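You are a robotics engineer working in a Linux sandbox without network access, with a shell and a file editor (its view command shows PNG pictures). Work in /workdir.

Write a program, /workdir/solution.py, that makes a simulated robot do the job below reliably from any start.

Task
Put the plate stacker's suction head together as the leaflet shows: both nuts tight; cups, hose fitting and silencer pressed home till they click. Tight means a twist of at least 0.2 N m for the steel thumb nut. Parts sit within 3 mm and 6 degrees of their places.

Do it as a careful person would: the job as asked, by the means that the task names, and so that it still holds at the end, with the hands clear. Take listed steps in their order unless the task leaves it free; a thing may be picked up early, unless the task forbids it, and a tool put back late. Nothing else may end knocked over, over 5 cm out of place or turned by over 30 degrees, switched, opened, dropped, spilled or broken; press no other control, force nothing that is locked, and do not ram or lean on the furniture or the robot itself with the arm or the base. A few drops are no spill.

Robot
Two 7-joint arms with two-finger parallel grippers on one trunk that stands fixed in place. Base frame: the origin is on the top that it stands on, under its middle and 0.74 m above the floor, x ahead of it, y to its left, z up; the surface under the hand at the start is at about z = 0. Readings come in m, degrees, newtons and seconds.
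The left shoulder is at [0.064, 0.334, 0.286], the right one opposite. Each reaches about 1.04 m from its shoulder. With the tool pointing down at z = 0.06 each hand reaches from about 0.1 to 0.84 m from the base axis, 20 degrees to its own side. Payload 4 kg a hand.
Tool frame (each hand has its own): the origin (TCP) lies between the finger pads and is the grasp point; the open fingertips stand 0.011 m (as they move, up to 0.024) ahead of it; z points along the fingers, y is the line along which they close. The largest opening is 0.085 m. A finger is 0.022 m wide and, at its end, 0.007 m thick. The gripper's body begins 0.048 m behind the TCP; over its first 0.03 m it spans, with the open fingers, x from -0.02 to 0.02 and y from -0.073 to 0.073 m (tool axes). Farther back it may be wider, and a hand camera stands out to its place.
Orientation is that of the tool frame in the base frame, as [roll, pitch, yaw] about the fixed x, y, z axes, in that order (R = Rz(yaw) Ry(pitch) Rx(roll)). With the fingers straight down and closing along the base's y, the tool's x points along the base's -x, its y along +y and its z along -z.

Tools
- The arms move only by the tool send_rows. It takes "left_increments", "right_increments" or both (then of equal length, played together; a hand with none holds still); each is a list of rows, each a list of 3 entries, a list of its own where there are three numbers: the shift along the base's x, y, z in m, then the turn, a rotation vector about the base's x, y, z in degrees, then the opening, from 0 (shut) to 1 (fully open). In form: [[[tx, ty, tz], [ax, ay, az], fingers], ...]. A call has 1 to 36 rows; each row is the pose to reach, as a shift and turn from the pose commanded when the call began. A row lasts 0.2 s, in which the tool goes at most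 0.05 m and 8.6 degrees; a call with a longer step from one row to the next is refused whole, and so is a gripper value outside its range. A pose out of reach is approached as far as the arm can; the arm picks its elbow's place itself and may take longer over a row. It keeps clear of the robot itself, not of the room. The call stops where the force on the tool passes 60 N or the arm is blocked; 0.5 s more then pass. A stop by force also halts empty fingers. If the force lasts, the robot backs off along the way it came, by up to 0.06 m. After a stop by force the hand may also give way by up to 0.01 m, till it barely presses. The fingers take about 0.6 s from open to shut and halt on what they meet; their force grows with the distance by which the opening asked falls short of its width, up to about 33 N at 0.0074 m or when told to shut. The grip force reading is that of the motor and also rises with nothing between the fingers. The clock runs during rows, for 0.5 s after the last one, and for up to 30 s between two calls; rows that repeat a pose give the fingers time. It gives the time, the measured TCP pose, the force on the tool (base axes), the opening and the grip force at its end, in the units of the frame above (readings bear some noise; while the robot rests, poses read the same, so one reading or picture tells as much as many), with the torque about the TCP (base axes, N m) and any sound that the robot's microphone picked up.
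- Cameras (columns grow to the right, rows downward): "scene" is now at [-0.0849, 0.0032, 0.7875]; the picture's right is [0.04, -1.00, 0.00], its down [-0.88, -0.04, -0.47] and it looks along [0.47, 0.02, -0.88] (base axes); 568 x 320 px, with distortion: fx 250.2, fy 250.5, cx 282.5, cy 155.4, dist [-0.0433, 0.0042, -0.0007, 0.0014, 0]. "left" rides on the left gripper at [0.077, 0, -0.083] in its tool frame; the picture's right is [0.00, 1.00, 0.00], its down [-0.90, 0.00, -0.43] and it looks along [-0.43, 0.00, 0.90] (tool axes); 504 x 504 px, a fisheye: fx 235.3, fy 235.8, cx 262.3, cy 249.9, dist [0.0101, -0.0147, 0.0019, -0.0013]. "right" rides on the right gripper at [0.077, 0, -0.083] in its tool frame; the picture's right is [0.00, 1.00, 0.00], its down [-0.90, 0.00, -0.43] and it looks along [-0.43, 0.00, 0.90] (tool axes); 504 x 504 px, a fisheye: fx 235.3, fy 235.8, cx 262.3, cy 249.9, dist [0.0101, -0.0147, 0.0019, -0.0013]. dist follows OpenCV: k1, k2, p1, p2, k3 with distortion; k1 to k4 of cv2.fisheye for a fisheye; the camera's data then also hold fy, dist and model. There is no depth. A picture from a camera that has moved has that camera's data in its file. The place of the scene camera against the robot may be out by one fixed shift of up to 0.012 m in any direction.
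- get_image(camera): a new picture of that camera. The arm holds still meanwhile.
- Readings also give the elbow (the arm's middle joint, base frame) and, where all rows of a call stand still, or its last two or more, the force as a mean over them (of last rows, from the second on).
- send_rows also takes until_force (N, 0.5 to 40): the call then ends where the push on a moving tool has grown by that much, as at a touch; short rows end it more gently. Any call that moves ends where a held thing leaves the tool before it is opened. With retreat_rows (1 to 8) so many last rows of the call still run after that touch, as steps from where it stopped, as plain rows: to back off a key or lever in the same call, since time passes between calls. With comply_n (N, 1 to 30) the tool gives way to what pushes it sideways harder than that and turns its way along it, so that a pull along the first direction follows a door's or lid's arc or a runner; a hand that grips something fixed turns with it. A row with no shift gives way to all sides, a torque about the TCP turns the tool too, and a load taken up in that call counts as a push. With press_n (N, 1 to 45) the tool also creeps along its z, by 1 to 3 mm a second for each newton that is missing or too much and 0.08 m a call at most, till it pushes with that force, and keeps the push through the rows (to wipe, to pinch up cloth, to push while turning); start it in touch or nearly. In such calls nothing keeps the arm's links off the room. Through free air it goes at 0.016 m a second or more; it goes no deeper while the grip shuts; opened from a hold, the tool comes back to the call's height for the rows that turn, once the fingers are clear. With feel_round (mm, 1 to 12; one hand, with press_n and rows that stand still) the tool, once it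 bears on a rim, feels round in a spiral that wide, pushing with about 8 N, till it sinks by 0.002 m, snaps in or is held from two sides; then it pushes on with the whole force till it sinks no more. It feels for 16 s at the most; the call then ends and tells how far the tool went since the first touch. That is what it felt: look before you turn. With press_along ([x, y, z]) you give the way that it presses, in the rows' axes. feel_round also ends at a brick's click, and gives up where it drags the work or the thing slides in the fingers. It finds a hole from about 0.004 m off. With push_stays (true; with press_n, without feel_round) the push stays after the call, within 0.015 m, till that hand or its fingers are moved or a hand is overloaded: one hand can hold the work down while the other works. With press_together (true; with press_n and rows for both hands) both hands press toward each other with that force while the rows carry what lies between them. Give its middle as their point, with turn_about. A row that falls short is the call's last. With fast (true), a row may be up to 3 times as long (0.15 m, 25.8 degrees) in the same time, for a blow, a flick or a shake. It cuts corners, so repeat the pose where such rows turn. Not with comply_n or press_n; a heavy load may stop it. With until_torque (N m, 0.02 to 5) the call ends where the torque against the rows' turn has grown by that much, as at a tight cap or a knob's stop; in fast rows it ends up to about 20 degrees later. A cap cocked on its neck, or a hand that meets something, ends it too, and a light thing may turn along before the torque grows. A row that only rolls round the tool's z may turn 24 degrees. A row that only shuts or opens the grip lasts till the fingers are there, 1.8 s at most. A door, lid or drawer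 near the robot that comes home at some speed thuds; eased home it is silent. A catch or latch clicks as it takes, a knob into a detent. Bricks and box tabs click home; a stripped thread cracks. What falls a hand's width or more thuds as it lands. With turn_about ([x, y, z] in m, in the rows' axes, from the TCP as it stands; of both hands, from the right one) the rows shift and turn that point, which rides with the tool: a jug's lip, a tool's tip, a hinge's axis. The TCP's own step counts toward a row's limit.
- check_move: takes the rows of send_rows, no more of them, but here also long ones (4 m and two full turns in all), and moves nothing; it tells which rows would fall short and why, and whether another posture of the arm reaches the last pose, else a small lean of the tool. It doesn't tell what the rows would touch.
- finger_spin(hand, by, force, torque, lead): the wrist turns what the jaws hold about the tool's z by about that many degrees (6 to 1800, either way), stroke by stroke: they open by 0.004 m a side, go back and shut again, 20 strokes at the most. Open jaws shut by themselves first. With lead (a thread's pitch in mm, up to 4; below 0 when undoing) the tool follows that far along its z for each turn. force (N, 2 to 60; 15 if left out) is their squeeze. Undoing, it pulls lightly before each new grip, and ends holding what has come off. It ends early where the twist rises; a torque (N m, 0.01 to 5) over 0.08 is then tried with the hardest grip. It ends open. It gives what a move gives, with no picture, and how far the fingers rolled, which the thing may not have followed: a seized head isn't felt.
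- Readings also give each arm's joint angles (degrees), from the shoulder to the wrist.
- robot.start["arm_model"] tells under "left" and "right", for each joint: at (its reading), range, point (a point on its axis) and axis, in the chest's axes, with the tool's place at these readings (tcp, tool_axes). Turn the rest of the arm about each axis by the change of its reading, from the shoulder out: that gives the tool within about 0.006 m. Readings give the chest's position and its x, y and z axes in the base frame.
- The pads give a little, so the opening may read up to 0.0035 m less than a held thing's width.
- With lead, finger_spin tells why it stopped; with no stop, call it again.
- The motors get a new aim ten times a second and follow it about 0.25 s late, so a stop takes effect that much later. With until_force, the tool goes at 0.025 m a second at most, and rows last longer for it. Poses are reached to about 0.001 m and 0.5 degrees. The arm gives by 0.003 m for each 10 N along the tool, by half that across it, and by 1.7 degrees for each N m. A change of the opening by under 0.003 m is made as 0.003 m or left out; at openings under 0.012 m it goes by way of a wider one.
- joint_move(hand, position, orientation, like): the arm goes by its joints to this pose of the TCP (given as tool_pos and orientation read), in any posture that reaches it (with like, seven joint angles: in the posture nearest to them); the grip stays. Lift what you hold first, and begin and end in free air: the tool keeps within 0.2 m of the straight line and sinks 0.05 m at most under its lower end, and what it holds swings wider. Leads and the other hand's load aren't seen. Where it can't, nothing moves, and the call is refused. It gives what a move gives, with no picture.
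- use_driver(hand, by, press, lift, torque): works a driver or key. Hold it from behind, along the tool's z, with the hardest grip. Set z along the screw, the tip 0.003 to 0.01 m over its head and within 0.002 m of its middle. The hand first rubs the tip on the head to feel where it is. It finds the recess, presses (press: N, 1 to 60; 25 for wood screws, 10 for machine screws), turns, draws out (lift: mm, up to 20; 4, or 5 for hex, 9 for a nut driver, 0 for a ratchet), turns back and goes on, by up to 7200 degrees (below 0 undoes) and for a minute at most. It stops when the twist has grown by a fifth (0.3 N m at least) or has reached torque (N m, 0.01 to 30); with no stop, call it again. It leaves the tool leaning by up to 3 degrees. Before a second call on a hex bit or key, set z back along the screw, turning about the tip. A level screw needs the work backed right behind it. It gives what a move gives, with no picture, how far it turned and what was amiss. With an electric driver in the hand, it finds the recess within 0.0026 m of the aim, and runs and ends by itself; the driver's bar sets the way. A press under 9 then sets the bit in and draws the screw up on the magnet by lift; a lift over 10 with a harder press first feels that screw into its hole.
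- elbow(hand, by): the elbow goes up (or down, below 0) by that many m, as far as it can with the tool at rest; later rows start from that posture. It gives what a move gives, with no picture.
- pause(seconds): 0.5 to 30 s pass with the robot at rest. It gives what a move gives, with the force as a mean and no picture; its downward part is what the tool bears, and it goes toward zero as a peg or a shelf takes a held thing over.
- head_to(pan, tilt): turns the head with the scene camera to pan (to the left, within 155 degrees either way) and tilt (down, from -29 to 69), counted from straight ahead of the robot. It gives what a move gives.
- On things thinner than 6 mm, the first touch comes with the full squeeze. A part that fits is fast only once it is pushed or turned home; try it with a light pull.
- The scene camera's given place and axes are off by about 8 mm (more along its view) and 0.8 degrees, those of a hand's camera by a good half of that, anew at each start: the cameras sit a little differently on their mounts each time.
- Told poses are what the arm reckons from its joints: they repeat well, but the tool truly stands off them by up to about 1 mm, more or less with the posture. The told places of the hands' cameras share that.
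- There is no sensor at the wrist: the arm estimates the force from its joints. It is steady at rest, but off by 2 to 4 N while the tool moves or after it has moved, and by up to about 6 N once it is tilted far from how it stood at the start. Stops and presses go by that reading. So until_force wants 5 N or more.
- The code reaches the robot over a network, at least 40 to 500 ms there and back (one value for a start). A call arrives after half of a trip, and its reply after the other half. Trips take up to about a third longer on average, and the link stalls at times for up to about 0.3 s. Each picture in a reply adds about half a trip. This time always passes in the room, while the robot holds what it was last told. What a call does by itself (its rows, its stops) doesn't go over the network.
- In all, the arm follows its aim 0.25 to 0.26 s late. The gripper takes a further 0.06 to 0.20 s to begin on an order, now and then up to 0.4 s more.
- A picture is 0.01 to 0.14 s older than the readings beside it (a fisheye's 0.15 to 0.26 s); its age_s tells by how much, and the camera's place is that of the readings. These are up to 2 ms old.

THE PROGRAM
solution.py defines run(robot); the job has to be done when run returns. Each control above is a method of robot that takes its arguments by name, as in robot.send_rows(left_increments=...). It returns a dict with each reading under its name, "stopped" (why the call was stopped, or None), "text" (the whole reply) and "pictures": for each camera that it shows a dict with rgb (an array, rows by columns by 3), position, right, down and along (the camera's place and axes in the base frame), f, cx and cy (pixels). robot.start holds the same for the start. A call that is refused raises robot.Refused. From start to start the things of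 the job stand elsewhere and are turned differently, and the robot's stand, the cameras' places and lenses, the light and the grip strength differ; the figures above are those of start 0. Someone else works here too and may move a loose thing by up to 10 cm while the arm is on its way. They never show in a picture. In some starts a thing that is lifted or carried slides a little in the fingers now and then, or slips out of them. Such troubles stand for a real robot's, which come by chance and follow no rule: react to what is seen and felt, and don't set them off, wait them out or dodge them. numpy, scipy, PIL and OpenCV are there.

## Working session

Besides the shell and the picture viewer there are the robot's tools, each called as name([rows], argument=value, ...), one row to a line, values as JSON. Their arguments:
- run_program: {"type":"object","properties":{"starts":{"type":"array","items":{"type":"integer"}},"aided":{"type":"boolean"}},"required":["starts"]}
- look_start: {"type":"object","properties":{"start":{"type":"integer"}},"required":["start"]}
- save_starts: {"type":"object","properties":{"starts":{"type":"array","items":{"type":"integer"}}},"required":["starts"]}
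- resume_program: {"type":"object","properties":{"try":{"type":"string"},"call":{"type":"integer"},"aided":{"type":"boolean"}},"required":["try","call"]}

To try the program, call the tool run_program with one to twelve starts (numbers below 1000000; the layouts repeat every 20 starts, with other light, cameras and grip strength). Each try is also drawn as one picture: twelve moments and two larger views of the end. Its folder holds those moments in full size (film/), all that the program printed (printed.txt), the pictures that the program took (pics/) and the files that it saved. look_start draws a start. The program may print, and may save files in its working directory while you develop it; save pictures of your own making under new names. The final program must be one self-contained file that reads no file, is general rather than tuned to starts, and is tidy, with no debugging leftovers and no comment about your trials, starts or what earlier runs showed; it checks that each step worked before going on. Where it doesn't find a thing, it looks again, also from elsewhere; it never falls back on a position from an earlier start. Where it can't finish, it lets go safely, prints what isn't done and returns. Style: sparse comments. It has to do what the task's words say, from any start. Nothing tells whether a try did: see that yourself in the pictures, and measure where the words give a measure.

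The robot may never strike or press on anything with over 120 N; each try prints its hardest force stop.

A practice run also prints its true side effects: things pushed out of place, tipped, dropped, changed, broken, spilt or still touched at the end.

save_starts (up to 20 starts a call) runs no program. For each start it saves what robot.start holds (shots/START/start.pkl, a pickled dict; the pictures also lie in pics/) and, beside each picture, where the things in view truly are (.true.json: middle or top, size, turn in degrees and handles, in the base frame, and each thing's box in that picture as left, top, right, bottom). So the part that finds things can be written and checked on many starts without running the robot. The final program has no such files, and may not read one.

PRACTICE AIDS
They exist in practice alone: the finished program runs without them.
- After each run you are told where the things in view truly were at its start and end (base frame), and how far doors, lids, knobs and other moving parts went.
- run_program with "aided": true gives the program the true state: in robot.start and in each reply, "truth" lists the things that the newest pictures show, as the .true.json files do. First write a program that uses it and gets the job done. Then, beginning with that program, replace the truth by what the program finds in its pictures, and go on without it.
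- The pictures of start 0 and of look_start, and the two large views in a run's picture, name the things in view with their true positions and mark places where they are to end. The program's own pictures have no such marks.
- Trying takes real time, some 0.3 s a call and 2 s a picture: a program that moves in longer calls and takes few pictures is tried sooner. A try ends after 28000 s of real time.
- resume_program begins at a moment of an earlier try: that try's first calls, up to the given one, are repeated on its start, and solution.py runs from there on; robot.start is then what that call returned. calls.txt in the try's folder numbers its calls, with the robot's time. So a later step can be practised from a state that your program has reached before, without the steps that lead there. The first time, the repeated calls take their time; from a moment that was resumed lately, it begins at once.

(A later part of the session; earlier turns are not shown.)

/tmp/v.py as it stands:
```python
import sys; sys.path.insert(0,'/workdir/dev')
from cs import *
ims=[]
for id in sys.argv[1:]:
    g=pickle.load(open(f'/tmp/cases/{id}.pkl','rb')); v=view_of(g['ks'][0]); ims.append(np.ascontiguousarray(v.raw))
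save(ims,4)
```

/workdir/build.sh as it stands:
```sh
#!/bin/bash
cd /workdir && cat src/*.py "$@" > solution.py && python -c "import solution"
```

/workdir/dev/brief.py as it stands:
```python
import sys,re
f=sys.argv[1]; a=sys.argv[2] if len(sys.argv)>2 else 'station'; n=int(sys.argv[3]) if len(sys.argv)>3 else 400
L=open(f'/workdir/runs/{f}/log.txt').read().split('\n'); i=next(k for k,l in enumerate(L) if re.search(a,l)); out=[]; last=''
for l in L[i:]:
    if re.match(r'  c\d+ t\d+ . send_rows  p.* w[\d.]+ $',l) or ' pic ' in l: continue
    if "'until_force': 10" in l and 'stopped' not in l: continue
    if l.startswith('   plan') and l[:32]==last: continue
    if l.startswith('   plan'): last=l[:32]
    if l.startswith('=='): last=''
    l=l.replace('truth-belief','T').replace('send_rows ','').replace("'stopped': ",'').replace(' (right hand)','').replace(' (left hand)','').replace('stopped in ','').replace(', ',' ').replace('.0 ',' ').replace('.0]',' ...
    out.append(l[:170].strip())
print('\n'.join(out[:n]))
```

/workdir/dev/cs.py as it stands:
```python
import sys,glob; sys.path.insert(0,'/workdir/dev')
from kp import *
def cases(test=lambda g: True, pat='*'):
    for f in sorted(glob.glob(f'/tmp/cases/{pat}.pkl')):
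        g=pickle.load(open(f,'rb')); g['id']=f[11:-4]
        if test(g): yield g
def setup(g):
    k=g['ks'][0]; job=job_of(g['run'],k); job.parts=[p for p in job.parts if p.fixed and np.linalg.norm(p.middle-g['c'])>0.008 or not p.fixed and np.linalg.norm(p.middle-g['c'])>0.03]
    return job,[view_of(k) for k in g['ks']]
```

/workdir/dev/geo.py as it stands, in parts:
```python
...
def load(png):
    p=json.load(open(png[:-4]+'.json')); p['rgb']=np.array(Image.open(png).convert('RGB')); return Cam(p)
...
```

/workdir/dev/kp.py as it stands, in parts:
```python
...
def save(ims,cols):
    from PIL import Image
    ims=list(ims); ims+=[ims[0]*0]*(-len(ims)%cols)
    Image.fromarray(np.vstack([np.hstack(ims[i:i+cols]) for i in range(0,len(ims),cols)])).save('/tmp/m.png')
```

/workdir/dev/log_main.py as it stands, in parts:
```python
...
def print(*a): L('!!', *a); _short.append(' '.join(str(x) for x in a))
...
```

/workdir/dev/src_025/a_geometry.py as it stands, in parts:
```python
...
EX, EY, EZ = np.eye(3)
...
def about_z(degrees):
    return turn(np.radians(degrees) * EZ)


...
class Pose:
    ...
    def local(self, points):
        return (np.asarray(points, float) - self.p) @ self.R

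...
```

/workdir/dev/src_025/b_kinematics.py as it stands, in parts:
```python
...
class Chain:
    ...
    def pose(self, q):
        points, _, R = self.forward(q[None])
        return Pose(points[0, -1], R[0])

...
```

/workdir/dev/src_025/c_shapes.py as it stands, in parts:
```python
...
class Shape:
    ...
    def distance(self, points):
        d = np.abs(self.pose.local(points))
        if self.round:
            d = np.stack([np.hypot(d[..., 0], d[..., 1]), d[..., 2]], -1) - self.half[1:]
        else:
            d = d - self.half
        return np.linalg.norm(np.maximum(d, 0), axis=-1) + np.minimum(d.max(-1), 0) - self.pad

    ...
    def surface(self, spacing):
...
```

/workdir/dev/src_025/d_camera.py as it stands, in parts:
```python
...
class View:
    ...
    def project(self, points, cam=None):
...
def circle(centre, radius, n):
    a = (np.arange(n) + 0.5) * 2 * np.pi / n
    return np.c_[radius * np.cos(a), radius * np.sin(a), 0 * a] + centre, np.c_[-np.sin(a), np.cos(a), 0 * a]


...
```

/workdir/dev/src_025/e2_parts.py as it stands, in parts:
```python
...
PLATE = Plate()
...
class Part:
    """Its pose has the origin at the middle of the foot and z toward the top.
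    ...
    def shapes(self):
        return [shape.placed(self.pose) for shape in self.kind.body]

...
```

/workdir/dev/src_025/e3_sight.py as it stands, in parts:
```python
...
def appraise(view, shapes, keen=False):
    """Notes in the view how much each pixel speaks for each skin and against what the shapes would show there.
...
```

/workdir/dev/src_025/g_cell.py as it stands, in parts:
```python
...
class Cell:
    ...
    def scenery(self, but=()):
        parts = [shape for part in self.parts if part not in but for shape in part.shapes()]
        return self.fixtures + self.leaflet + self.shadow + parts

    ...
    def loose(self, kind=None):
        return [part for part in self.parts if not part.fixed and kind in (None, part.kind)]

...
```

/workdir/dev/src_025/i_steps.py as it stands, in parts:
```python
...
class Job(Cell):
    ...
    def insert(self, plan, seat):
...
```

run_program(starts=[400,401,404,406,407,408,409,411,413,415,418,419], aided=true)

```text
start 400: the program ran to its end; ended at 967 s after 402 calls; force stops 0; side effects: none; picture: runs/025_start400/film.png
truly, at the start (base frame, m): guide bush middle [0.324, 0.254, 0.009], turned -140.0 degrees; plunger stem middle [0.294, 0.203, 0.039], turned -90.0 degrees; guide bush middle [0.381, -0.035, 0.016], turned 134.0 degrees; plunger stem middle [0.294, 0.161, 0.039], turned -90.0 degrees; guide bush middle [0.136, 0.034, 0.016], turned 156.0 degrees; plunger stem middle [0.294, 0.119, 0.039], turned -90.0 degrees; guide bush middle [0.277, 0.301, 0.016], turned -57.0 degrees; plunger stem middle [0.294, 0.077, 0.039], turned -90.0 degrees; dust filter middle [0.406, -0.159, 0.019], turned 51.0 degrees; keeper plate middle [0.39, 0.12, 0.015], turned -90.0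 degrees; suction cup middle [0.248, -0.357, 0.031], turned -90.0 degrees; suction cup middle [0.248, -0.399, 0.031], turned -90.0 degrees; suction cup middle [0.248, -0.441, 0.031], turned -90.0 degrees; suction cup middle [0.248, -0.483, 0.031], turned -90.0 degrees; steel thumb nut middle [0.116, -0.448, 0.008], turned -152.0 degrees; steel thumb nut middle [0.402, -0.34, 0.008], turned -108.0 degrees
truly, at the end (base frame, m): guide bush middle [0.273, -0.176, 0.045], turned 98.0 degrees; plunger stem middle [0.273, -0.176, 0.068], turned -165.0 degrees; guide bush middle [0.307, -0.104, 0.045], turned 103.0 degrees; plunger stem middle [0.274, -0.104, 0.068], turned -150.0 degrees; guide bush middle [0.308, -0.175, 0.045], turned 112.0 degrees; plunger stem middle [0.308, -0.176, 0.068], turned -150.0 degrees; guide bush middle [0.273, -0.104, 0.045], turned -141.0 degrees; plunger stem middle [0.307, -0.104, 0.068], turned -119.0 degrees; dust filter middle [0.29, -0.139, 0.047], turned 50.0 degrees; keeper plate middle [0.462, 0.001, 0.003], turned -117.0 degrees; suction cup middle [0.248, -0.357, 0.031], turned -90.0 degrees; suction cup middle [0.248, -0.399, 0.031], turned -90.0 degrees; suction cup middle [0.248, -0.441, 0.031], turned -90.0 degrees; suction cup middle [0.248, -0.483, 0.031], turned -90.0 degrees; steel thumb nut middle [0.116, -0.448, 0.008], turned -152.0 degrees; steel thumb nut middle [0.402, -0.34, 0.008], turned -108.0 degrees
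Not done: keeper plate. | t 967 calls 401 real 918 cpu 159
lost [('keeper plate', 0)]

start 401: the program ran to its end; ended at 692 s after 343 calls; force stops 0; side effects: none; picture: runs/025_start401/film.png
truly, at the start (base frame, m): guide bush middle [0.112, 0.015, 0.016], turned -148.0 degrees; plunger stem middle [0.294, 0.103, 0.039], turned -90.0 degrees; guide bush middle [0.166, -0.242, 0.016], turned 144.0 degrees; plunger stem middle [0.294, 0.061, 0.039], turned -90.0 degrees; guide bush middle [0.248, 0.175, 0.016], turned -37.0 degrees; plunger stem middle [0.294, 0.019, 0.039], turned -90.0 degrees; guide bush middle [0.387, -0.179, 0.016], turned -23.0 degrees; plunger stem middle [0.294, -0.023, 0.039], turned -90.0 degrees; dust filter middle [0.472, -0.493, 0.019], turned -94.0 degrees; keeper plate middle [0.39, 0.02, 0.015], turned -90.0 degrees; suction cup middle [0.26, -0.455, 0.031], turned -96.0 degrees; suction cup middle [0.248, -0.499, 0.031], turned -90.0 degrees; suction cup middle [0.248, -0.541, 0.031], turned -90.0 degrees; suction cup middle [0.248, -0.583, 0.031], turned -90.0 degrees; steel thumb nut middle [0.484, -0.419, 0.008], turned -74.0 degrees; steel thumb nut middle [0.277, -0.666, 0.008], turned 83.0 degrees
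truly, at the end (base frame, m): plunger stem middle [0.273, -0.276, 0.068], turned -165.0 degrees; plunger stem middle [0.274, -0.205, 0.068], turned -150.0 degrees; plunger stem middle [0.308, -0.277, 0.068], turned -165.0 degrees; plunger stem middle [0.308, -0.204, 0.068], turned -135.0 degrees; keeper plate middle [0.29, -0.24, 0.07], turned -90.0 degrees; suction cup middle [0.26, -0.455, 0.031], turned -96.0 degrees; suction cup middle [0.248, -0.499, 0.031], turned -90.0 degrees; suction cup middle [0.248, -0.541, 0.031], turned -90.0 degrees; suction cup middle [0.248, -0.583, 0.031], turned -90.0 degrees; steel thumb nut middle [0.484, -0.419, 0.008], turned -74.0 degrees; steel thumb nut middle [0.277, -0.666, 0.008], turned 83.0 degrees; hose fitting middle [0.206, -0.232, 0.008], turned -30.0 degrees; silencer middle [0.391, -0.243, 0.009], turned 88.0 degrees
The suction head is assembled. | t 692 calls 343 real 730 cpu 101
lost None

start 404: the program ran to its end; ended at 928 s after 396 calls; force stops 0; side effects: none; picture: runs/025_start404/film.png
truly, at the start (base frame, m): guide bush middle [0.304, 0.217, 0.013], turned -135.0 degrees; plunger stem middle [0.294, 0.403, 0.039], turned -90.0 degrees; guide bush middle [0.174, 0.126, 0.016], turned -122.0 degrees; plunger stem middle [0.294, 0.361, 0.039], turned -90.0 degrees; guide bush middle [0.39, 0.161, 0.016], turned 34.0 degrees; plunger stem middle [0.294, 0.319, 0.039], turned -90.0 degrees; guide bush middle [0.39, 0.485, 0.016], turned -122.0 degrees; plunger stem middle [0.294, 0.277, 0.039], turned -90.0 degrees; dust filter middle [0.356, -0.126, 0.019], turned 102.0 degrees; keeper plate middle [0.39, 0.32, 0.015], turned -90.0 degrees; suction cup middle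 [0.248, -0.157, 0.031], turned -90.0 degrees; suction cup middle [0.248, -0.199, 0.031], turned -90.0 degrees; suction cup middle [0.248, -0.241, 0.031], turned -90.0 degrees; suction cup middle [0.248, -0.283, 0.031], turned -90.0 degrees; steel thumb nut middle [0.497, -0.232, 0.008], turned -168.0 degrees; steel thumb nut middle [0.184, -0.004, 0.008], turned -33.0 degrees
truly, at the end (base frame, m): guide bush middle [0.273, 0.096, 0.045], turned 127.0 degrees; plunger stem middle [0.273, 0.024, 0.068], turned -105.0 degrees; guide bush middle [0.308, 0.096, 0.045], turned -126.0 degrees; plunger stem middle [0.273, 0.096, 0.068], turned -90.0 degrees; guide bush middle [0.273, 0.024, 0.045], turned -127.0 degrees; plunger stem middle [0.307, 0.096, 0.068], turned -91.0 degrees; dust filter middle [0.29, 0.059, 0.047], turned 117.0 degrees; keeper plate middle [0.289, 0.06, 0.07], turned -90.0 degrees; suction cup middle [0.248, -0.157, 0.031], turned -90.0 degrees; suction cup middle [0.248, -0.199, 0.031], turned -90.0 degrees; suction cup middle [0.248, -0.241, 0.031], turned -90.0 degrees; suction cup middle [0.248, -0.283, 0.031], turned -90.0 degrees; steel thumb nut middle [0.497, -0.232, 0.008], turned -168.0 degrees; steel thumb nut middle [0.184, -0.004, 0.008], turned -33.0 degrees; hose fitting middle [0.386, 0.099, 0.008], turned 139.0 degrees; silencer middle [0.446, -0.111, 0.008], turned -91.0 degrees
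The suction head is assembled. | t 928 calls 395 real 887 cpu 141
lost None

start 406: the program ran to its end; ended at 489 s after 240 calls; force stops 0; side effects: none; picture: runs/025_start406/film.png
truly, at the start (base frame, m): guide bush middle [0.283, 0.258, 0.016], turned -139.0 degrees; plunger stem middle [0.244, 0.353, 0.039], turned -90.0 degrees; guide bush middle [0.117, 0.25, 0.016], turned 117.0 degrees; plunger stem middle [0.244, 0.311, 0.039], turned -90.0 degrees; guide bush middle [0.093, 0.014, 0.016], turned 117.0 degrees; plunger stem middle [0.244, 0.269, 0.039], turned -90.0 degrees; guide bush middle [0.435, 0.202, 0.016], turned 124.0 degrees; plunger stem middle [0.244, 0.227, 0.039], turned -90.0 degrees; dust filter middle [0.358, -0.248, 0.019], turned -53.0 degrees; keeper plate middle [0.34, 0.27, 0.015], turned -90.0 degrees; suction cup middle [0.198, -0.207, 0.031], turned -90.0 degrees; suction cup middle [0.198, -0.249, 0.031], turned -90.0 degrees; suction cup middle [0.198, -0.291, 0.031], turned -90.0 degrees; suction cup middle [0.198, -0.333, 0.031], turned -90.0 degrees; steel thumb nut middle [0.147, -0.386, 0.008], turned 85.0 degrees; steel thumb nut middle [0.381, -0.079, 0.008], turned 139.0 degrees
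truly, at the end (base frame, m): guide bush middle [0.257, -0.026, 0.045], turned -170.0 degrees; plunger stem middle [0.224, -0.026, 0.068], turned -16.0 degrees; plunger stem middle [0.224, 0.047, 0.068], turned -44.0 degrees; guide bush middle [0.257, 0.046, 0.045], turned 36.0 degrees; plunger stem middle [0.257, -0.026, 0.068], turned -56.0 degrees; guide bush middle [0.224, -0.026, 0.045], turned -161.0 degrees; plunger stem middle [0.257, 0.046, 0.068], turned -85.0 degrees; dust filter middle [0.239, 0.009, 0.047], turned -38.0 degrees; keeper plate middle [0.24, 0.009, 0.07], turned -90.0 degrees; suction cup middle [0.198, -0.207, 0.031], turned -90.0 degrees; suction cup middle [0.198, -0.249, 0.031], turned -90.0 degrees; suction cup middle [0.198, -0.291, 0.031], turned -90.0 degrees; suction cup middle [0.198, -0.333, 0.031], turned -90.0 degrees; steel thumb nut middle [0.147, -0.386, 0.008], turned 85.0 degrees; steel thumb nut middle [0.381, -0.079, 0.008], turned 139.0 degrees; hose fitting middle [0.37, -0.192, 0.008], turned 154.0 degrees
Not done: keeper plate. | t 488 calls 240 real 544 cpu 61
lost [('keeper plate', 2)]

start 407: the program ran to its end; ended at 541 s after 261 calls; force stops 0; side effects: none; picture: runs/025_start407/film.png
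truly, at the start (base frame, m): guide bush middle [0.12, -0.14, 0.009], turned 109.0 degrees; plunger stem middle [0.194, 0.103, 0.039], turned -90.0 degrees; guide bush middle [-0.005, -0.084, 0.016], turned 87.0 degrees; plunger stem middle [0.194, 0.061, 0.039], turned -90.0 degrees; guide bush middle [0.141, -0.219, 0.024], turned -82.0 degrees; plunger stem middle [0.194, 0.019, 0.039], turned -90.0 degrees; guide bush middle [0.054, -0.195, 0.016], turned -111.0 degrees; plunger stem middle [0.194, -0.023, 0.039], turned -90.0 degrees; dust filter middle [0.324, -0.168, 0.019], turned 149.0 degrees; keeper plate middle [0.29, 0.02, 0.015], turned -90.0 degrees; suction cup middle [0.166, -0.455, 0.031], turned -92.0 degrees; suction cup middle [0.148, -0.499, 0.031], turned -90.0 degrees; suction cup middle [0.148, -0.541, 0.031], turned -90.0 degrees; suction cup middle [0.162, -0.586, 0.031], turned -86.0 degrees; steel thumb nut middle [-0.009, -0.229, 0.008], turned 27.0 degrees; steel thumb nut middle [0.059, -0.588, 0.008], turned -114.0 degrees
truly, at the end (base frame, m): plunger stem middle [0.173, -0.276, 0.068], turned -60.0 degrees; plunger stem middle [0.174, -0.204, 0.068], turned -60.0 degrees; plunger stem middle [0.207, -0.276, 0.068], turned -60.0 degrees; plunger stem middle [0.207, -0.204, 0.068], turned -60.0 degrees; keeper plate middle [0.19, -0.241, 0.07], turned -90.0 degrees; suction cup middle [0.166, -0.455, 0.031], turned -92.0 degrees; suction cup middle [0.148, -0.499, 0.031], turned -90.0 degrees; suction cup middle [0.148, -0.541, 0.031], turned -90.0 degrees; suction cup middle [0.162, -0.586, 0.031], turned -86.0 degrees; steel thumb nut middle [-0.009, -0.229, 0.008], turned 27.0 degrees; steel thumb nut middle [0.059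, -0.588, 0.008], turned -114.0 degrees; hose fitting middle [0.287, -0.424, 0.008], turned -95.0 degrees; silencer middle [0.315, -0.565, 0.009], turned 106.0 degrees
The suction head is assembled. | t 541 calls 261 real 610 cpu 74
lost None

start 408: the program ran to its end; ended at 497 s after 245 calls; force stops 0; side effects: none; picture: runs/025_start408/film.png
truly, at the start (base frame, m): guide bush middle [0.039, 0.211, 0.016], turned 52.0 degrees; plunger stem middle [0.244, 0.353, 0.039], turned -90.0 degrees; guide bush middle [0.371, 0.088, 0.016], turned 144.0 degrees; plunger stem middle [0.244, 0.311, 0.039], turned -90.0 degrees; guide bush middle [0.13, 0.043, 0.016], turned 36.0 degrees; plunger stem middle [0.244, 0.269, 0.039], turned -90.0 degrees; guide bush middle [0.32, 0.058, 0.016], turned -145.0 degrees; plunger stem middle [0.244, 0.227, 0.039], turned -90.0 degrees; dust filter middle [0.331, -0.102, 0.019], turned 153.0 degrees; keeper plate middle [0.34, 0.27, 0.015], turned -90.0 degrees; suction cup middle [0.198, -0.207, 0.031], turned -90.0 degrees; suction cup middle [0.198, -0.249, 0.031], turned -90.0 degrees; suction cup middle [0.198, -0.291, 0.031], turned -90.0 degrees; suction cup middle [0.198, -0.333, 0.031], turned -90.0 degrees; steel thumb nut middle [0.479, -0.347, 0.008], turned -76.0 degrees; steel thumb nut middle [0.317, -0.266, 0.008], turned -156.0 degrees
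truly, at the end (base frame, m): guide bush middle [0.223, -0.026, 0.045], turned -7.0 degrees; guide bush middle [0.223, 0.045, 0.045], turned -159.0 degrees; plunger stem middle [0.223, 0.045, 0.068], turned -133.0 degrees; guide bush middle [0.257, 0.046, 0.045], turned 22.0 degrees; plunger stem middle [0.256, -0.026, 0.068], turned -147.0 degrees; guide bush middle [0.257, -0.026, 0.045], turned -114.0 degrees; plunger stem middle [0.256, 0.046, 0.068], turned -119.0 degrees; dust filter middle [0.24, 0.01, 0.047], turned 168.0 degrees; keeper plate middle [0.24, 0.009, 0.07], turned -90.0 degrees; suction cup middle [0.198, -0.207, 0.031], turned -90.0 degrees; suction cup middle [0.198, -0.249, 0.031], turned -90.0 degrees; suction cup middle [0.198, -0.291, 0.031], turned -90.0 degrees; suction cup middle [0.198, -0.333, 0.031], turned -90.0 degrees; steel thumb nut middle [0.479, -0.347, 0.008], turned -76.0 degrees; steel thumb nut middle [0.317, -0.266, 0.008], turned -156.0 degrees; hose fitting middle [0.279, -0.456, 0.008], turned -5.0 degrees
Not done: keeper plate. | t 497 calls 245 real 555 cpu 71
lost [('keeper plate', 2)]

start 409: the program ran to its end; ended at 650 s after 327 calls; force stops 0; side effects: none; picture: runs/025_start409/film.png
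truly, at the start (base frame, m): guide bush middle [0.14, -0.097, 0.016], turned 139.0 degrees; plunger stem middle [0.294, 0.153, 0.039], turned -90.0 degrees; guide bush middle [0.457, -0.05, 0.016], turned -79.0 degrees; plunger stem middle [0.294, 0.111, 0.039], turned -90.0 degrees; guide bush middle [0.181, 0.022, 0.016], turned -90.0 degrees; plunger stem middle [0.294, 0.069, 0.039], turned -90.0 degrees; guide bush middle [0.135, 0.093, 0.016], turned -84.0 degrees; plunger stem middle [0.294, 0.027, 0.039], turned -90.0 degrees; dust filter middle [0.331, -0.598, 0.019], turned -136.0 degrees; keeper plate middle [0.39, 0.07, 0.015], turned -90.0 degrees; suction cup middle [0.248, -0.407, 0.031], turned -90.0 degrees; suction cup middle [0.248, -0.449, 0.031], turned -90.0 degrees; suction cup middle [0.248, -0.491, 0.031], turned -90.0 degrees; suction cup middle [0.248, -0.533, 0.031], turned -90.0 degrees; steel thumb nut middle [0.447, -0.502, 0.008], turned -111.0 degrees; steel thumb nut middle [0.407, -0.343, 0.008], turned 25.0 degrees
truly, at the end (base frame, m): guide bush middle [0.307, -0.154, 0.045], turned 139.0 degrees; plunger stem middle [0.273, -0.226, 0.068], turned -90.0 degrees; guide bush middle [0.307, -0.226, 0.045], turned -127.0 degrees; plunger stem middle [0.273, -0.155, 0.068], turned -90.0 degrees; guide bush middle [0.273, -0.155, 0.045], turned 164.0 degrees; plunger stem middle [0.308, -0.226, 0.068], turned -105.0 degrees; plunger stem middle [0.308, -0.154, 0.068], turned -105.0 degrees; dust filter middle [0.29, -0.19, 0.047], turned -60.0 degrees; keeper plate middle [0.29, -0.191, 0.07], turned 90.0 degrees; suction cup middle [0.248, -0.407, 0.031], turned -90.0 degrees; suction cup middle [0.248, -0.449, 0.031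], turned -90.0 degrees; suction cup middle [0.248, -0.491, 0.031], turned -90.0 degrees; suction cup middle [0.248, -0.533, 0.031], turned -90.0 degrees; steel thumb nut middle [0.447, -0.502, 0.008], turned -111.0 degrees; steel thumb nut middle [0.407, -0.343, 0.008], turned 25.0 degrees; hose fitting middle [0.193, -0.233, 0.008], turned 174.0 degrees
The suction head is assembled. | t 650 calls 327 real 708 cpu 98
lost None

start 411: the program ran to its end; ended at 523 s after 241 calls; force stops 0; side effects: none; picture: runs/025_start411/film.png
truly, at the start (base frame, m): guide bush middle [0.058, 0.255, 0.016], turned 179.0 degrees; plunger stem middle [0.244, 0.353, 0.039], turned -90.0 degrees; guide bush middle [0.309, 0.05, 0.009], turned -88.0 degrees; plunger stem middle [0.244, 0.311, 0.039], turned -90.0 degrees; guide bush middle [0.143, 0.12, 0.016], turned -44.0 degrees; plunger stem middle [0.244, 0.269, 0.039], turned -90.0 degrees; guide bush middle [0.42, 0.114, 0.016], turned -135.0 degrees; plunger stem middle [0.244, 0.227, 0.039], turned -90.0 degrees; dust filter middle [0.049, -0.245, 0.019], turned -127.0 degrees; keeper plate middle [0.34, 0.27, 0.015], turned -90.0 degrees; suction cup middle [0.198, -0.207, 0.031], turned -90.0 degrees; suction cup middle [0.198, -0.249, 0.031], turned -90.0 degrees; suction cup middle [0.198, -0.291, 0.031], turned -90.0 degrees; suction cup middle [0.198, -0.333, 0.031], turned -90.0 degrees; steel thumb nut middle [0.392, -0.012, 0.008], turned 166.0 degrees; steel thumb nut middle [0.403, -0.338, 0.008], turned -130.0 degrees
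truly, at the end (base frame, m): guide bush middle [0.223, -0.026, 0.045], turned -83.0 degrees; plunger stem middle [0.223, -0.026, 0.068], turned -15.0 degrees; guide bush middle [0.257, 0.046, 0.045], turned 40.0 degrees; plunger stem middle [0.223, 0.046, 0.068], turned -45.0 degrees; guide bush middle [0.257, -0.026, 0.045], turned -44.0 degrees; plunger stem middle [0.257, -0.026, 0.068], turned -60.0 degrees; guide bush middle [0.223, 0.047, 0.045], turned 165.0 degrees; plunger stem middle [0.256, 0.046, 0.068], turned -78.0 degrees; dust filter middle [0.239, 0.01, 0.047], turned -83.0 degrees; keeper plate middle [0.239, 0.01, 0.07], turned -90.0 degrees; suction cup middle [0.198, -0.207, 0.031], turned -90.0 degrees; suction cup middle [0.198, -0.249, 0.031], turned -90.0 degrees; suction cup middle [0.198, -0.291, 0.031], turned -90.0 degrees; suction cup middle [0.198, -0.333, 0.031], turned -90.0 degrees; steel thumb nut middle [0.392, -0.012, 0.008], turned 166.0 degrees; steel thumb nut middle [0.403, -0.338, 0.008], turned -130.0 degrees
The suction head is assembled. | t 523 calls 241 real 529 cpu 60
lost None

start 413: the program ran to its end; ended at 602 s after 310 calls; force stops 0; side effects: none; picture: runs/025_start413/film.png
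truly, at the start (base frame, m): guide bush middle [0.486, 0.179, 0.016], turned -75.0 degrees; plunger stem middle [0.294, 0.303, 0.039], turned -90.0 degrees; guide bush middle [0.411, -0.094, 0.016], turned -79.0 degrees; plunger stem middle [0.294, 0.261, 0.039], turned -90.0 degrees; guide bush middle [0.321, 0.376, 0.016], turned 103.0 degrees; plunger stem middle [0.294, 0.219, 0.039], turned -90.0 degrees; guide bush middle [0.133, 0.258, 0.016], turned -148.0 degrees; plunger stem middle [0.294, 0.177, 0.039], turned -90.0 degrees; dust filter middle [0.333, -0.5, 0.019], turned 23.0 degrees; keeper plate middle [0.39, 0.22, 0.015], turned -90.0 degrees; suction cup middle [0.248, -0.257, 0.031], turned -90.0 degrees; suction cup middle [0.248, -0.299, 0.031], turned -90.0 degrees; suction cup middle [0.248, -0.341, 0.031], turned -90.0 degrees; suction cup middle [0.248, -0.383, 0.031], turned -90.0 degrees; steel thumb nut middle [0.195, -0.167, 0.008], turned -33.0 degrees; steel thumb nut middle [0.384, -0.221, 0.008], turned -112.0 degrees
truly, at the end (base frame, m): plunger stem middle [0.273, -0.076, 0.068], turned -90.0 degrees; plunger stem middle [0.273, -0.004, 0.068], turned -105.0 degrees; plunger stem middle [0.307, -0.076, 0.068], turned -83.0 degrees; plunger stem middle [0.307, -0.004, 0.068], turned -90.0 degrees; keeper plate middle [0.29, -0.04, 0.07], turned -90.0 degrees; suction cup middle [0.248, -0.257, 0.031], turned -90.0 degrees; suction cup middle [0.248, -0.299, 0.031], turned -90.0 degrees; suction cup middle [0.248, -0.341, 0.031], turned -90.0 degrees; suction cup middle [0.248, -0.383, 0.031], turned -90.0 degrees; steel thumb nut middle [0.195, -0.167, 0.008], turned -33.0 degrees; steel thumb nut middle [0.384, -0.221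, 0.008], turned -112.0 degrees; hose fitting middle [0.37, -0.43, 0.008], turned -29.0 degrees; silencer middle [0.19, -0.021, 0.008], turned 49.0 degrees
The suction head is assembled. | t 602 calls 310 real 657 cpu 90
lost None

start 415: the program ran to its end; ended at 854 s after 372 calls; force stops 0; side effects: none; picture: runs/025_start415/film.png
truly, at the start (base frame, m): guide bush middle [0.296, 0.362, 0.016], turned -100.0 degrees; plunger stem middle [0.244, 0.253, 0.039], turned -90.0 degrees; guide bush middle [0.436, 0.161, 0.016], turned 174.0 degrees; plunger stem middle [0.244, 0.211, 0.039], turned -90.0 degrees; guide bush middle [0.319, -0.019, 0.016], turned -127.0 degrees; plunger stem middle [0.244, 0.169, 0.039], turned -90.0 degrees; guide bush middle [0.357, -0.147, 0.016], turned -21.0 degrees; plunger stem middle [0.244, 0.127, 0.039], turned -90.0 degrees; dust filter middle [0.377, -0.236, 0.019], turned -179.0 degrees; keeper plate middle [0.34, 0.17, 0.015], turned -90.0 degrees; suction cup middle [0.198, -0.307, 0.031], turned -90.0 degrees; suction cup middle [0.198, -0.349, 0.031], turned -90.0 degrees; suction cup middle [0.198, -0.391, 0.031], turned -90.0 degrees; suction cup middle [0.198, -0.433, 0.031], turned -90.0 degrees; steel thumb nut middle [0.078, -0.249, 0.008], turned 123.0 degrees; steel thumb nut middle [0.388, -0.393, 0.008], turned 174.0 degrees
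truly, at the end (base frame, m): plunger stem middle [0.224, -0.126, 0.068], turned -45.0 degrees; plunger stem middle [0.224, -0.054, 0.068], turned -60.0 degrees; plunger stem middle [0.258, -0.126, 0.068], turned -150.0 degrees; plunger stem middle [0.257, -0.054, 0.068], turned -135.0 degrees; keeper plate middle [0.24, -0.09, 0.07], turned 90.0 degrees; suction cup middle [0.198, -0.307, 0.031], turned -90.0 degrees; suction cup middle [0.198, -0.349, 0.031], turned -90.0 degrees; suction cup middle [0.198, -0.391, 0.031], turned -90.0 degrees; suction cup middle [0.198, -0.433, 0.031], turned -90.0 degrees; steel thumb nut middle [0.078, -0.249, 0.008], turned 123.0 degrees; steel thumb nut middle [0.388, -0.393, 0.008], turned 174.0 degrees; hose fitting middle [0.473, -0.406, 0.008], turned 5.0 degrees; silencer middle [0.243, -0.267, 0.009], turned -72.0 degrees
The suction head is assembled. | t 854 calls 371 real 859 cpu 137
lost None

start 418: the program ran to its end; ended at 629 s after 277 calls; force stops 0; side effects: none; picture: runs/025_start418/film.png
truly, at the start (base frame, m): guide bush middle [0.057, 0.579, 0.016], turned 154.0 degrees; plunger stem middle [0.244, 0.553, 0.039], turned -90.0 degrees; guide bush middle [0.515, 0.428, 0.016], turned -5.0 degrees; plunger stem middle [0.244, 0.511, 0.039], turned -90.0 degrees; guide bush middle [0.119, 0.219, 0.016], turned -118.0 degrees; plunger stem middle [0.244, 0.469, 0.039], turned -90.0 degrees; guide bush middle [0.114, 0.162, 0.016], turned -18.0 degrees; plunger stem middle [0.244, 0.427, 0.039], turned -90.0 degrees; dust filter middle [0.077, 0.048, 0.019], turned 0.0 degrees; keeper plate middle [0.34, 0.47, 0.015], turned -90.0 degrees; suction cup middle [0.198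, -0.007, 0.031], turned -90.0 degrees; suction cup middle [0.198, -0.049, 0.031], turned -90.0 degrees; suction cup middle [0.198, -0.091, 0.031], turned -90.0 degrees; suction cup middle [0.222, -0.135, 0.031], turned -83.0 degrees; steel thumb nut middle [0.117, -0.166, 0.008], turned 21.0 degrees; steel thumb nut middle [0.305, -0.113, 0.008], turned -171.0 degrees
truly, at the end (base frame, m): guide bush middle [0.223, 0.174, 0.045], turned 107.0 degrees; plunger stem middle [0.223, 0.174, 0.068], turned -105.0 degrees; guide bush middle [0.224, 0.246, 0.045], turned -127.0 degrees; plunger stem middle [0.223, 0.246, 0.068], turned -150.0 degrees; guide bush middle [0.258, 0.246, 0.045], turned -178.0 degrees; plunger stem middle [0.257, 0.174, 0.068], turned -165.0 degrees; guide bush middle [0.257, 0.174, 0.045], turned -54.0 degrees; plunger stem middle [0.258, 0.246, 0.068], turned -150.0 degrees; dust filter middle [0.241, 0.21, 0.047], turned 30.0 degrees; keeper plate middle [0.322, 0.371, 0.019], turned -179.0 degrees; suction cup middle [0.198, -0.007, 0.031], turned -90.0 degrees; suction cup middle [0.198, -0.049, 0.031], turned -90.0 degrees; suction cup middle [0.198, -0.091, 0.031], turned -90.0 degrees; suction cup middle [0.222, -0.135, 0.031], turned -83.0 degrees; steel thumb nut middle [0.117, -0.166, 0.008], turned 21.0 degrees; steel thumb nut middle [0.305, -0.113, 0.008], turned -171.0 degrees
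Not done: keeper plate. | t 629 calls 277 real 690 cpu 107
lost [('keeper plate', 2)]

start 419: the program ran to its end; ended at 733 s after 366 calls; force stops 0; side effects: none; picture: runs/025_start419/film.png
truly, at the start (base frame, m): guide bush middle [0.306, -0.093, 0.024], turned 84.0 degrees; plunger stem middle [0.294, 0.103, 0.039], turned -90.0 degrees; guide bush middle [0.102, -0.158, 0.016], turned 100.0 degrees; plunger stem middle [0.294, 0.061, 0.039], turned -90.0 degrees; guide bush middle [0.104, 0.093, 0.016], turned -83.0 degrees; plunger stem middle [0.294, 0.019, 0.039], turned -90.0 degrees; guide bush middle [0.176, -0.089, 0.016], turned 0.0 degrees; plunger stem middle [0.294, -0.023, 0.039], turned -90.0 degrees; dust filter middle [0.194, -0.704, 0.019], turned 109.0 degrees; keeper plate middle [0.39, 0.02, 0.015], turned -90.0 degrees; suction cup middle [0.248, -0.457, 0.031], turned -90.0 degrees; suction cup middle [0.248, -0.499, 0.031], turned -90.0 degrees; suction cup middle [0.248, -0.541, 0.031], turned -90.0 degrees; suction cup middle [0.248, -0.583, 0.031], turned -90.0 degrees; steel thumb nut middle [0.19, -0.37, 0.008], turned 20.0 degrees; steel thumb nut middle [0.177, -0.61, 0.008], turned 153.0 degrees
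truly, at the end (base frame, m): plunger stem middle [0.273, -0.276, 0.068], turned -180.0 degrees; guide bush middle [0.273, -0.204, 0.045], turned 99.0 degrees; plunger stem middle [0.273, -0.204, 0.068], turned -150.0 degrees; guide bush middle [0.273, -0.276, 0.045], turned 21.0 degrees; plunger stem middle [0.306, -0.276, 0.068], turned -135.0 degrees; plunger stem middle [0.307, -0.204, 0.068], turned -149.0 degrees; keeper plate middle [0.29, -0.239, 0.07], turned 90.0 degrees; suction cup middle [0.248, -0.457, 0.031], turned -90.0 degrees; suction cup middle [0.248, -0.499, 0.031], turned -90.0 degrees; suction cup middle [0.248, -0.541, 0.031], turned -90.0 degrees; suction cup middle [0.248, -0.583, 0.031], turned -90.0 degrees; steel thumb nut middle [0.19, -0.37, 0.008], turned 20.0 degrees; steel thumb nut middle [0.177, -0.61, 0.008], turned 153.0 degrees; hose fitting middle [0.445, -0.161, 0.008], turned 109.0 degrees; silencer middle [0.123, -0.423, 0.009], turned -90.0 degrees
The suction head is assembled. | t 733 calls 364 real 800 cpu 131
lost None
```

```bash
cd /workdir; for s in 400 406 408 418; do echo "#### $s"; python dev/brief.py 025_start$s '== keeper' 400 | grep -v '^c[0-9]* t[0-9]* . {until_force: 8}' | cut -c1-165 | head -46; done
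```

```text
#### 400
== keeper plate [0 0 67] cpu 108
plan right seat tilt 0 short 0 low 1 open 70 cost 0.3
measured keeper plate [100.3 259.7 14.5] tilt 0 share 0.96  T [-0.4 0.7 0.5] tilt 0
## DROP keeper plate 0.58 [62.4 106.7 136.5]
!! keeper plate: it slipped out of the fingers
scanned [62.4 107 0] [(late [93 101 3])]
examined keeper plate [92.3 97.9 4.3] -> (keeper plate [92.6 99.3 7.7] tilt 9 askew) T [-0.6 1.1 -0.7] tilt 5
plan left stage tilt 0 short 0 low 1 open 70 cost 1.7 onward 0.7 to [249.7 425.2 0] [0. 0. 1.]
measured keeper plate [92.4 99.7 7.7] tilt 5 share 0.9 askew T [-0.4 0.7 -0.7] tilt 5
measured keeper plate [92.3 100.1 7.7] tilt 5 share 0.91 askew T [-0.3 0.3 -0.7] tilt 5
## DROP keeper plate 0.75 [245.1 339 97.9]
!! keeper plate: it slipped out of the fingers
scanned [245 338.9 0] [(late [227 319 3])]
examined keeper plate [226.6 319.8 3.2] -> (keeper plate [226.6 319.8 3.2] tilt 0 ) T [-0.6 0.5 -0.2] tilt 0
plan left seat tilt 0 short 0 low 1 open 64 cost 1.1
measured keeper plate [226.9 320.2 3.4] tilt 0 share 0.93  T [-1 0.2 -0.4] tilt 0
## DROP keeper plate 0.47 [158.3 179.5 276.2]
c372 t886 l  p[158.4 179.8 276] F[-2 1 -2] w68 {heard: thud}
!! keeper plate: it slipped out of the fingers
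scanned [158.4 179.8 0] [(late [173 142 3])]
examined keeper plate [172.2 141.2 3.1] -> None T [-0.3 0.2 -0.1] tilt 0
scanned [158.4 179.8 0] []
scanned [149.9 100.1 0] []
scanned [149.8 300.1 0] []
scanned [299.9 100.2 0] []
scanned [-0.1 100 0] []
scanned [299.8 300.2 0] []
scanned [-0.2 300 0] []
## FAILED keeper plate
!! Stopped: DEV lost.
!! Not done: keeper plate.

#### 406
== keeper plate [0 0 67] cpu 44
plan right seat tilt 0 short 0 low 1 open 70 cost 0.3
measured keeper plate [100.4 259.8 14.4] tilt 0 share 0.94  T [-0.2 0.1 0.6] tilt 0
## DROP keeper plate 0.66 [1.1 1.3 185.3]
!! keeper plate: it slipped out of the fingers
shows False 0.85 [-0.3 -0.7 -2.6] T [0.2 -1.1 0] tilt 0
shows False 0.12 [-1 0.4 -0.1] T [-0.8 -1.1 0] tilt 0
scanned [1.2 1.4 0] []
scanned [1.2 1.4 0] []
scanned [-0.2 100 0] []
scanned [0.2 -100 0] []
scanned [-140.2 99.8 0] []
scanned [-139.8 -100.2 0] []
scanned [149.8 100.2 0] []
scanned [150.2 -99.8 0] []
## FAILED keeper plate
!! Stopped: DEV lost.
!! Not done: keeper plate.

#### 408
== keeper plate [0 0 67] cpu 51
plan right seat tilt 0 short 0 low 1 open 70 cost 0.3
measured keeper plate [100.1 259.6 15.2] tilt 0 share 0.94  T [0.2 0.5 -0.2] tilt 0
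## DROP keeper plate 0.8 [-0.2 0.3 170.1]
!! keeper plate: it slipped out of the fingers
shows False 0.83 [0.4 -1 -2] T [0.3 -0.9 0] tilt 0
shows False 0 [0 0 0] T [0.3 0.1 0] tilt 0
scanned [-0.1 0.4 0] []
scanned [-0.1 0.4 0] []
scanned [0 100 0] []
scanned [-0 -100 0] []
scanned [-140 100 0] []
scanned [-140 -100 0] []
scanned [150 100 0] []
scanned [150 -100 0] []
## FAILED keeper plate
!! Stopped: DEV lost.
!! Not done: keeper plate.

#### 418
== keeper plate [0 0 67] cpu 69
plan left seat tilt 0 short 0 low 1 open 70 cost 1.5
measured keeper plate [100.2 260 14.9] tilt 0 share 0.95  T [-0.4 0.2 0.1] tilt 0
## DROP keeper plate 0.68 [65.8 124.1 181.4]
c245 t530 l  p[65.8 124.2 181.2] F[1 0 -0] w67.8 {heard: thud}
!! keeper plate: it slipped out of the fingers
scanned [65.8 124.2 0] [(late [83 161 15])]
examined keeper plate [82.1 156.6 15.2] -> None T [-0.4 4.5 3.8] tilt 33
scanned [65.8 124.2 0] []
scanned [0 100 0] []
scanned [150 99.9 0] []
scanned [0.1 300 0] []
scanned [150.1 299.9 0] []
scanned [-140 100.1 0] []
scanned [-0 -100 0] []
## FAILED keeper plate
!! Stopped: DEV lost.
!! Not done: keeper plate.
```

```bash
cd /workdir && ./build.sh && python dev/cases2.py 025 | tail -30
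```

```text
8 025_start400 [75, 76, 77]  keeper plate 0 [172. 141.   3.] | None T [-0.3, 0.2, -0.1] tilt 0
15 025_start404 [65, 66, 67]  keeper plate 180 [-133.  107.    3.] | ('keeper plate', [-134.2, 107.3, 3.2], 'tilt', 0, '') T [0.7, -0.7, -0.2] tilt 180
16 025_start404 [70, 71, 72]  keeper plate 180 [-112.   48.    3.] | ('keeper plate', [-112.6, 47.7, 3.2], 'tilt', 0, '') T [1.1, -0.1, -0.2] tilt 180
17 025_start404 [75, 76, 77]  keeper plate 180 [-104.   50.    3.] | ('keeper plate', [-103.6, 49.2, 3.0], 'tilt', 0, '') T [0.1, 0.3, 0.0] tilt 180
19 025_start407 [42, 43, 44]  keeper plate 180 [147. 106.   3.] | ('keeper plate', [146.5, 105.6, 2.8], 'tilt', 1, '') T [0.5, -0.1, 0.2] tilt 180
25 025_start413 [48, 49, 50]  keeper plate 180 [108.  25.   3.] | ('keeper plate', [108.6, 24.8, 2.6], 'tilt', 0, '') T [-0.5, -0.2, 0.4] tilt 180
35 025_start418 [53, 54, 55]  keeper plate 33 [ 82. 161.  19.] | None T [-0.4, 4.5, 3.8] tilt 33
42
```

```bash
cd /workdir && python dev/t_ex4.py 025_008 025_035; python /tmp/v.py 025_008 025_035; cp /tmp/m.png /tmp/m2.png;  python dev/t_ex4.py 025_008 025_035 >/dev/null; python -c "
from PIL import Image
a,b=Image.open('/tmp/m.png'),Image.open('/tmp/m2.png'); c=Image.new('RGB',(1560,764)); c.paste(a,(0,0)); c.paste(b,(0,260)); c.save('/tmp/m.png')"
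```

```text
025_008 keeper plate 0 [75, 76, 77] []
    keeper plate askew 0 [ 0.2 -0.2  0.1] share 0.85 col 100254 mean 2.63 gap -11.8
    keeper plate  0 [ 0.2 -0.2  0. ] share 0.86 col 99310 mean 2.61 gap -11.9
    keeper plate  0 [ 0.2 -0.2  0. ] share 0.86 col 99310 mean 2.61 gap -11.9
025_035 keeper plate 33 [53, 54, 55] []
    keeper plate  0 [  1.7  -2.8 -17. ] share 0.35 col 66877 mean 1.92 gap -2.8
    keeper plate  0 [  1.9  -2.8 -16.9] share 0.33 col 67322 mean 1.93 gap -2.7
    keeper plate  1 [ 0.8 -1.3 -4.3] share 0.20 col 62290 mean 1.66 gap 0.8
```

View /tmp/m.png

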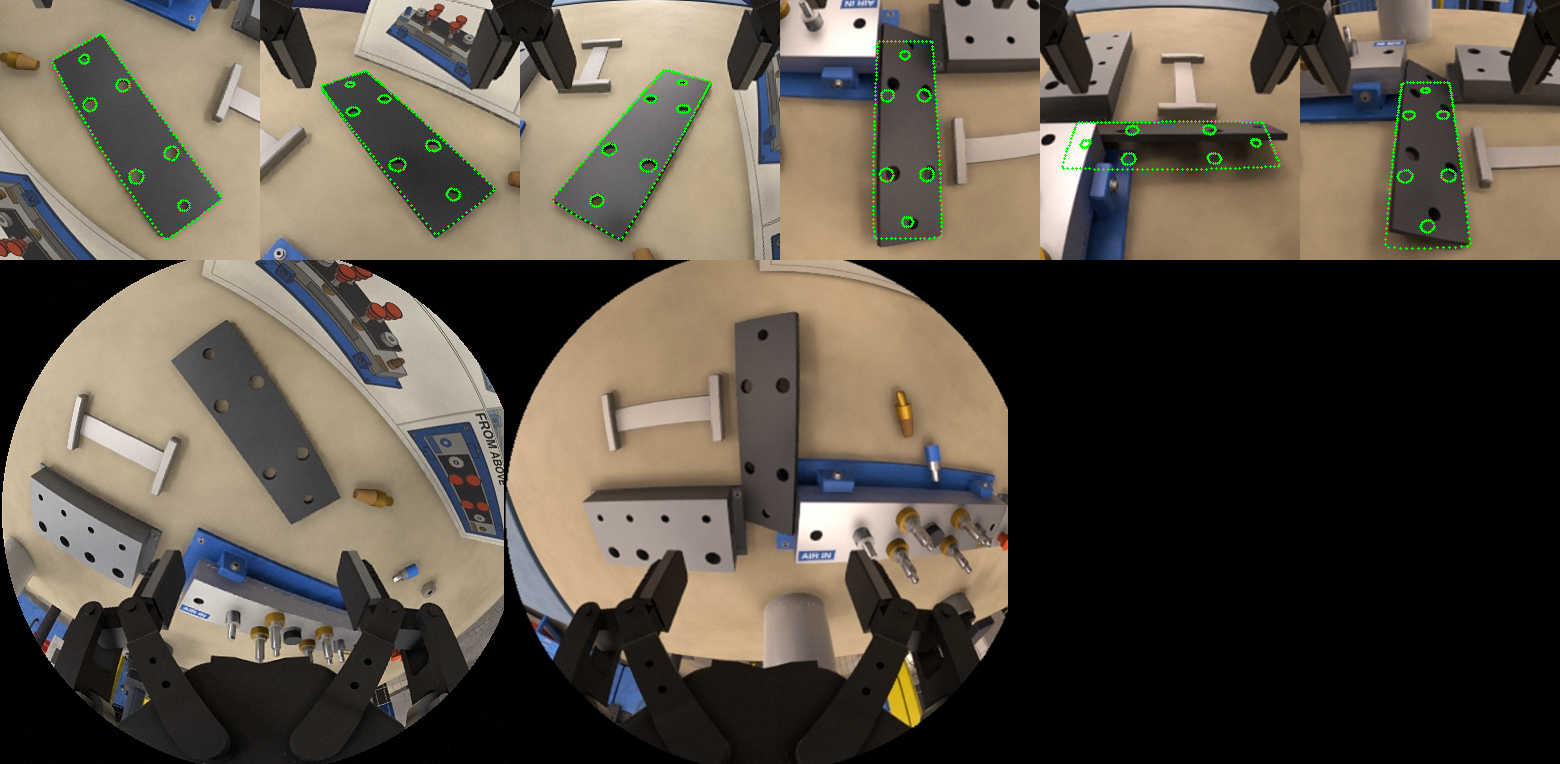

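```bash
cd /workdir && cat > /tmp/t.py <<'E'
import sys,time; sys.path.insert(0,'/workdir/dev')
from cs import *
g=pickle.load(open('/tmp/cases/025_008.pkl','rb')); job,views=setup(g)
fx=job.scenery(job.loose()); others=job.loose()
for v in views: appraise(v,fx,True)
p=Part(PLATE,Pose(g['c']-0.003*EZ,about_z(-117))); pts=p.surface(0.004)
for s in fx+[s for o in others for s in o.shapes()]:
    d=s.distance(pts).min()
    if d<0.005: print(round(d*1e3,1),s.skin,np.round(job.station.local(s.pose.p)*1e3),s.half,s.pad)
ims=[]
for v in views:
    im=np.ascontiguousarray(v.raw); s=job.leaflet[0]; P=s.surface(0.005); P=P[np.abs(s.pose.local(P)[:,0]+s.half[0])<1e-4]; P=P[(np.abs(np.abs(s.pose.local(P)[:,1:])-s.half[1:])<1e-4).any(1)]
    for u in v.project(P): cv2.circle(im,tuple(int(a) for a in u+.5),1,(0,255,0),-1)
    ims.append(im)
save(ims,3)
E
python /tmp/t.py
```

```text
0.0 0 [ 42.   0. -50.] [0.3925 0.61   0.05  ] 0.0
-11.9 10 [358.  35.  92.] [0.075 0.21  0.15 ] 0.006
```

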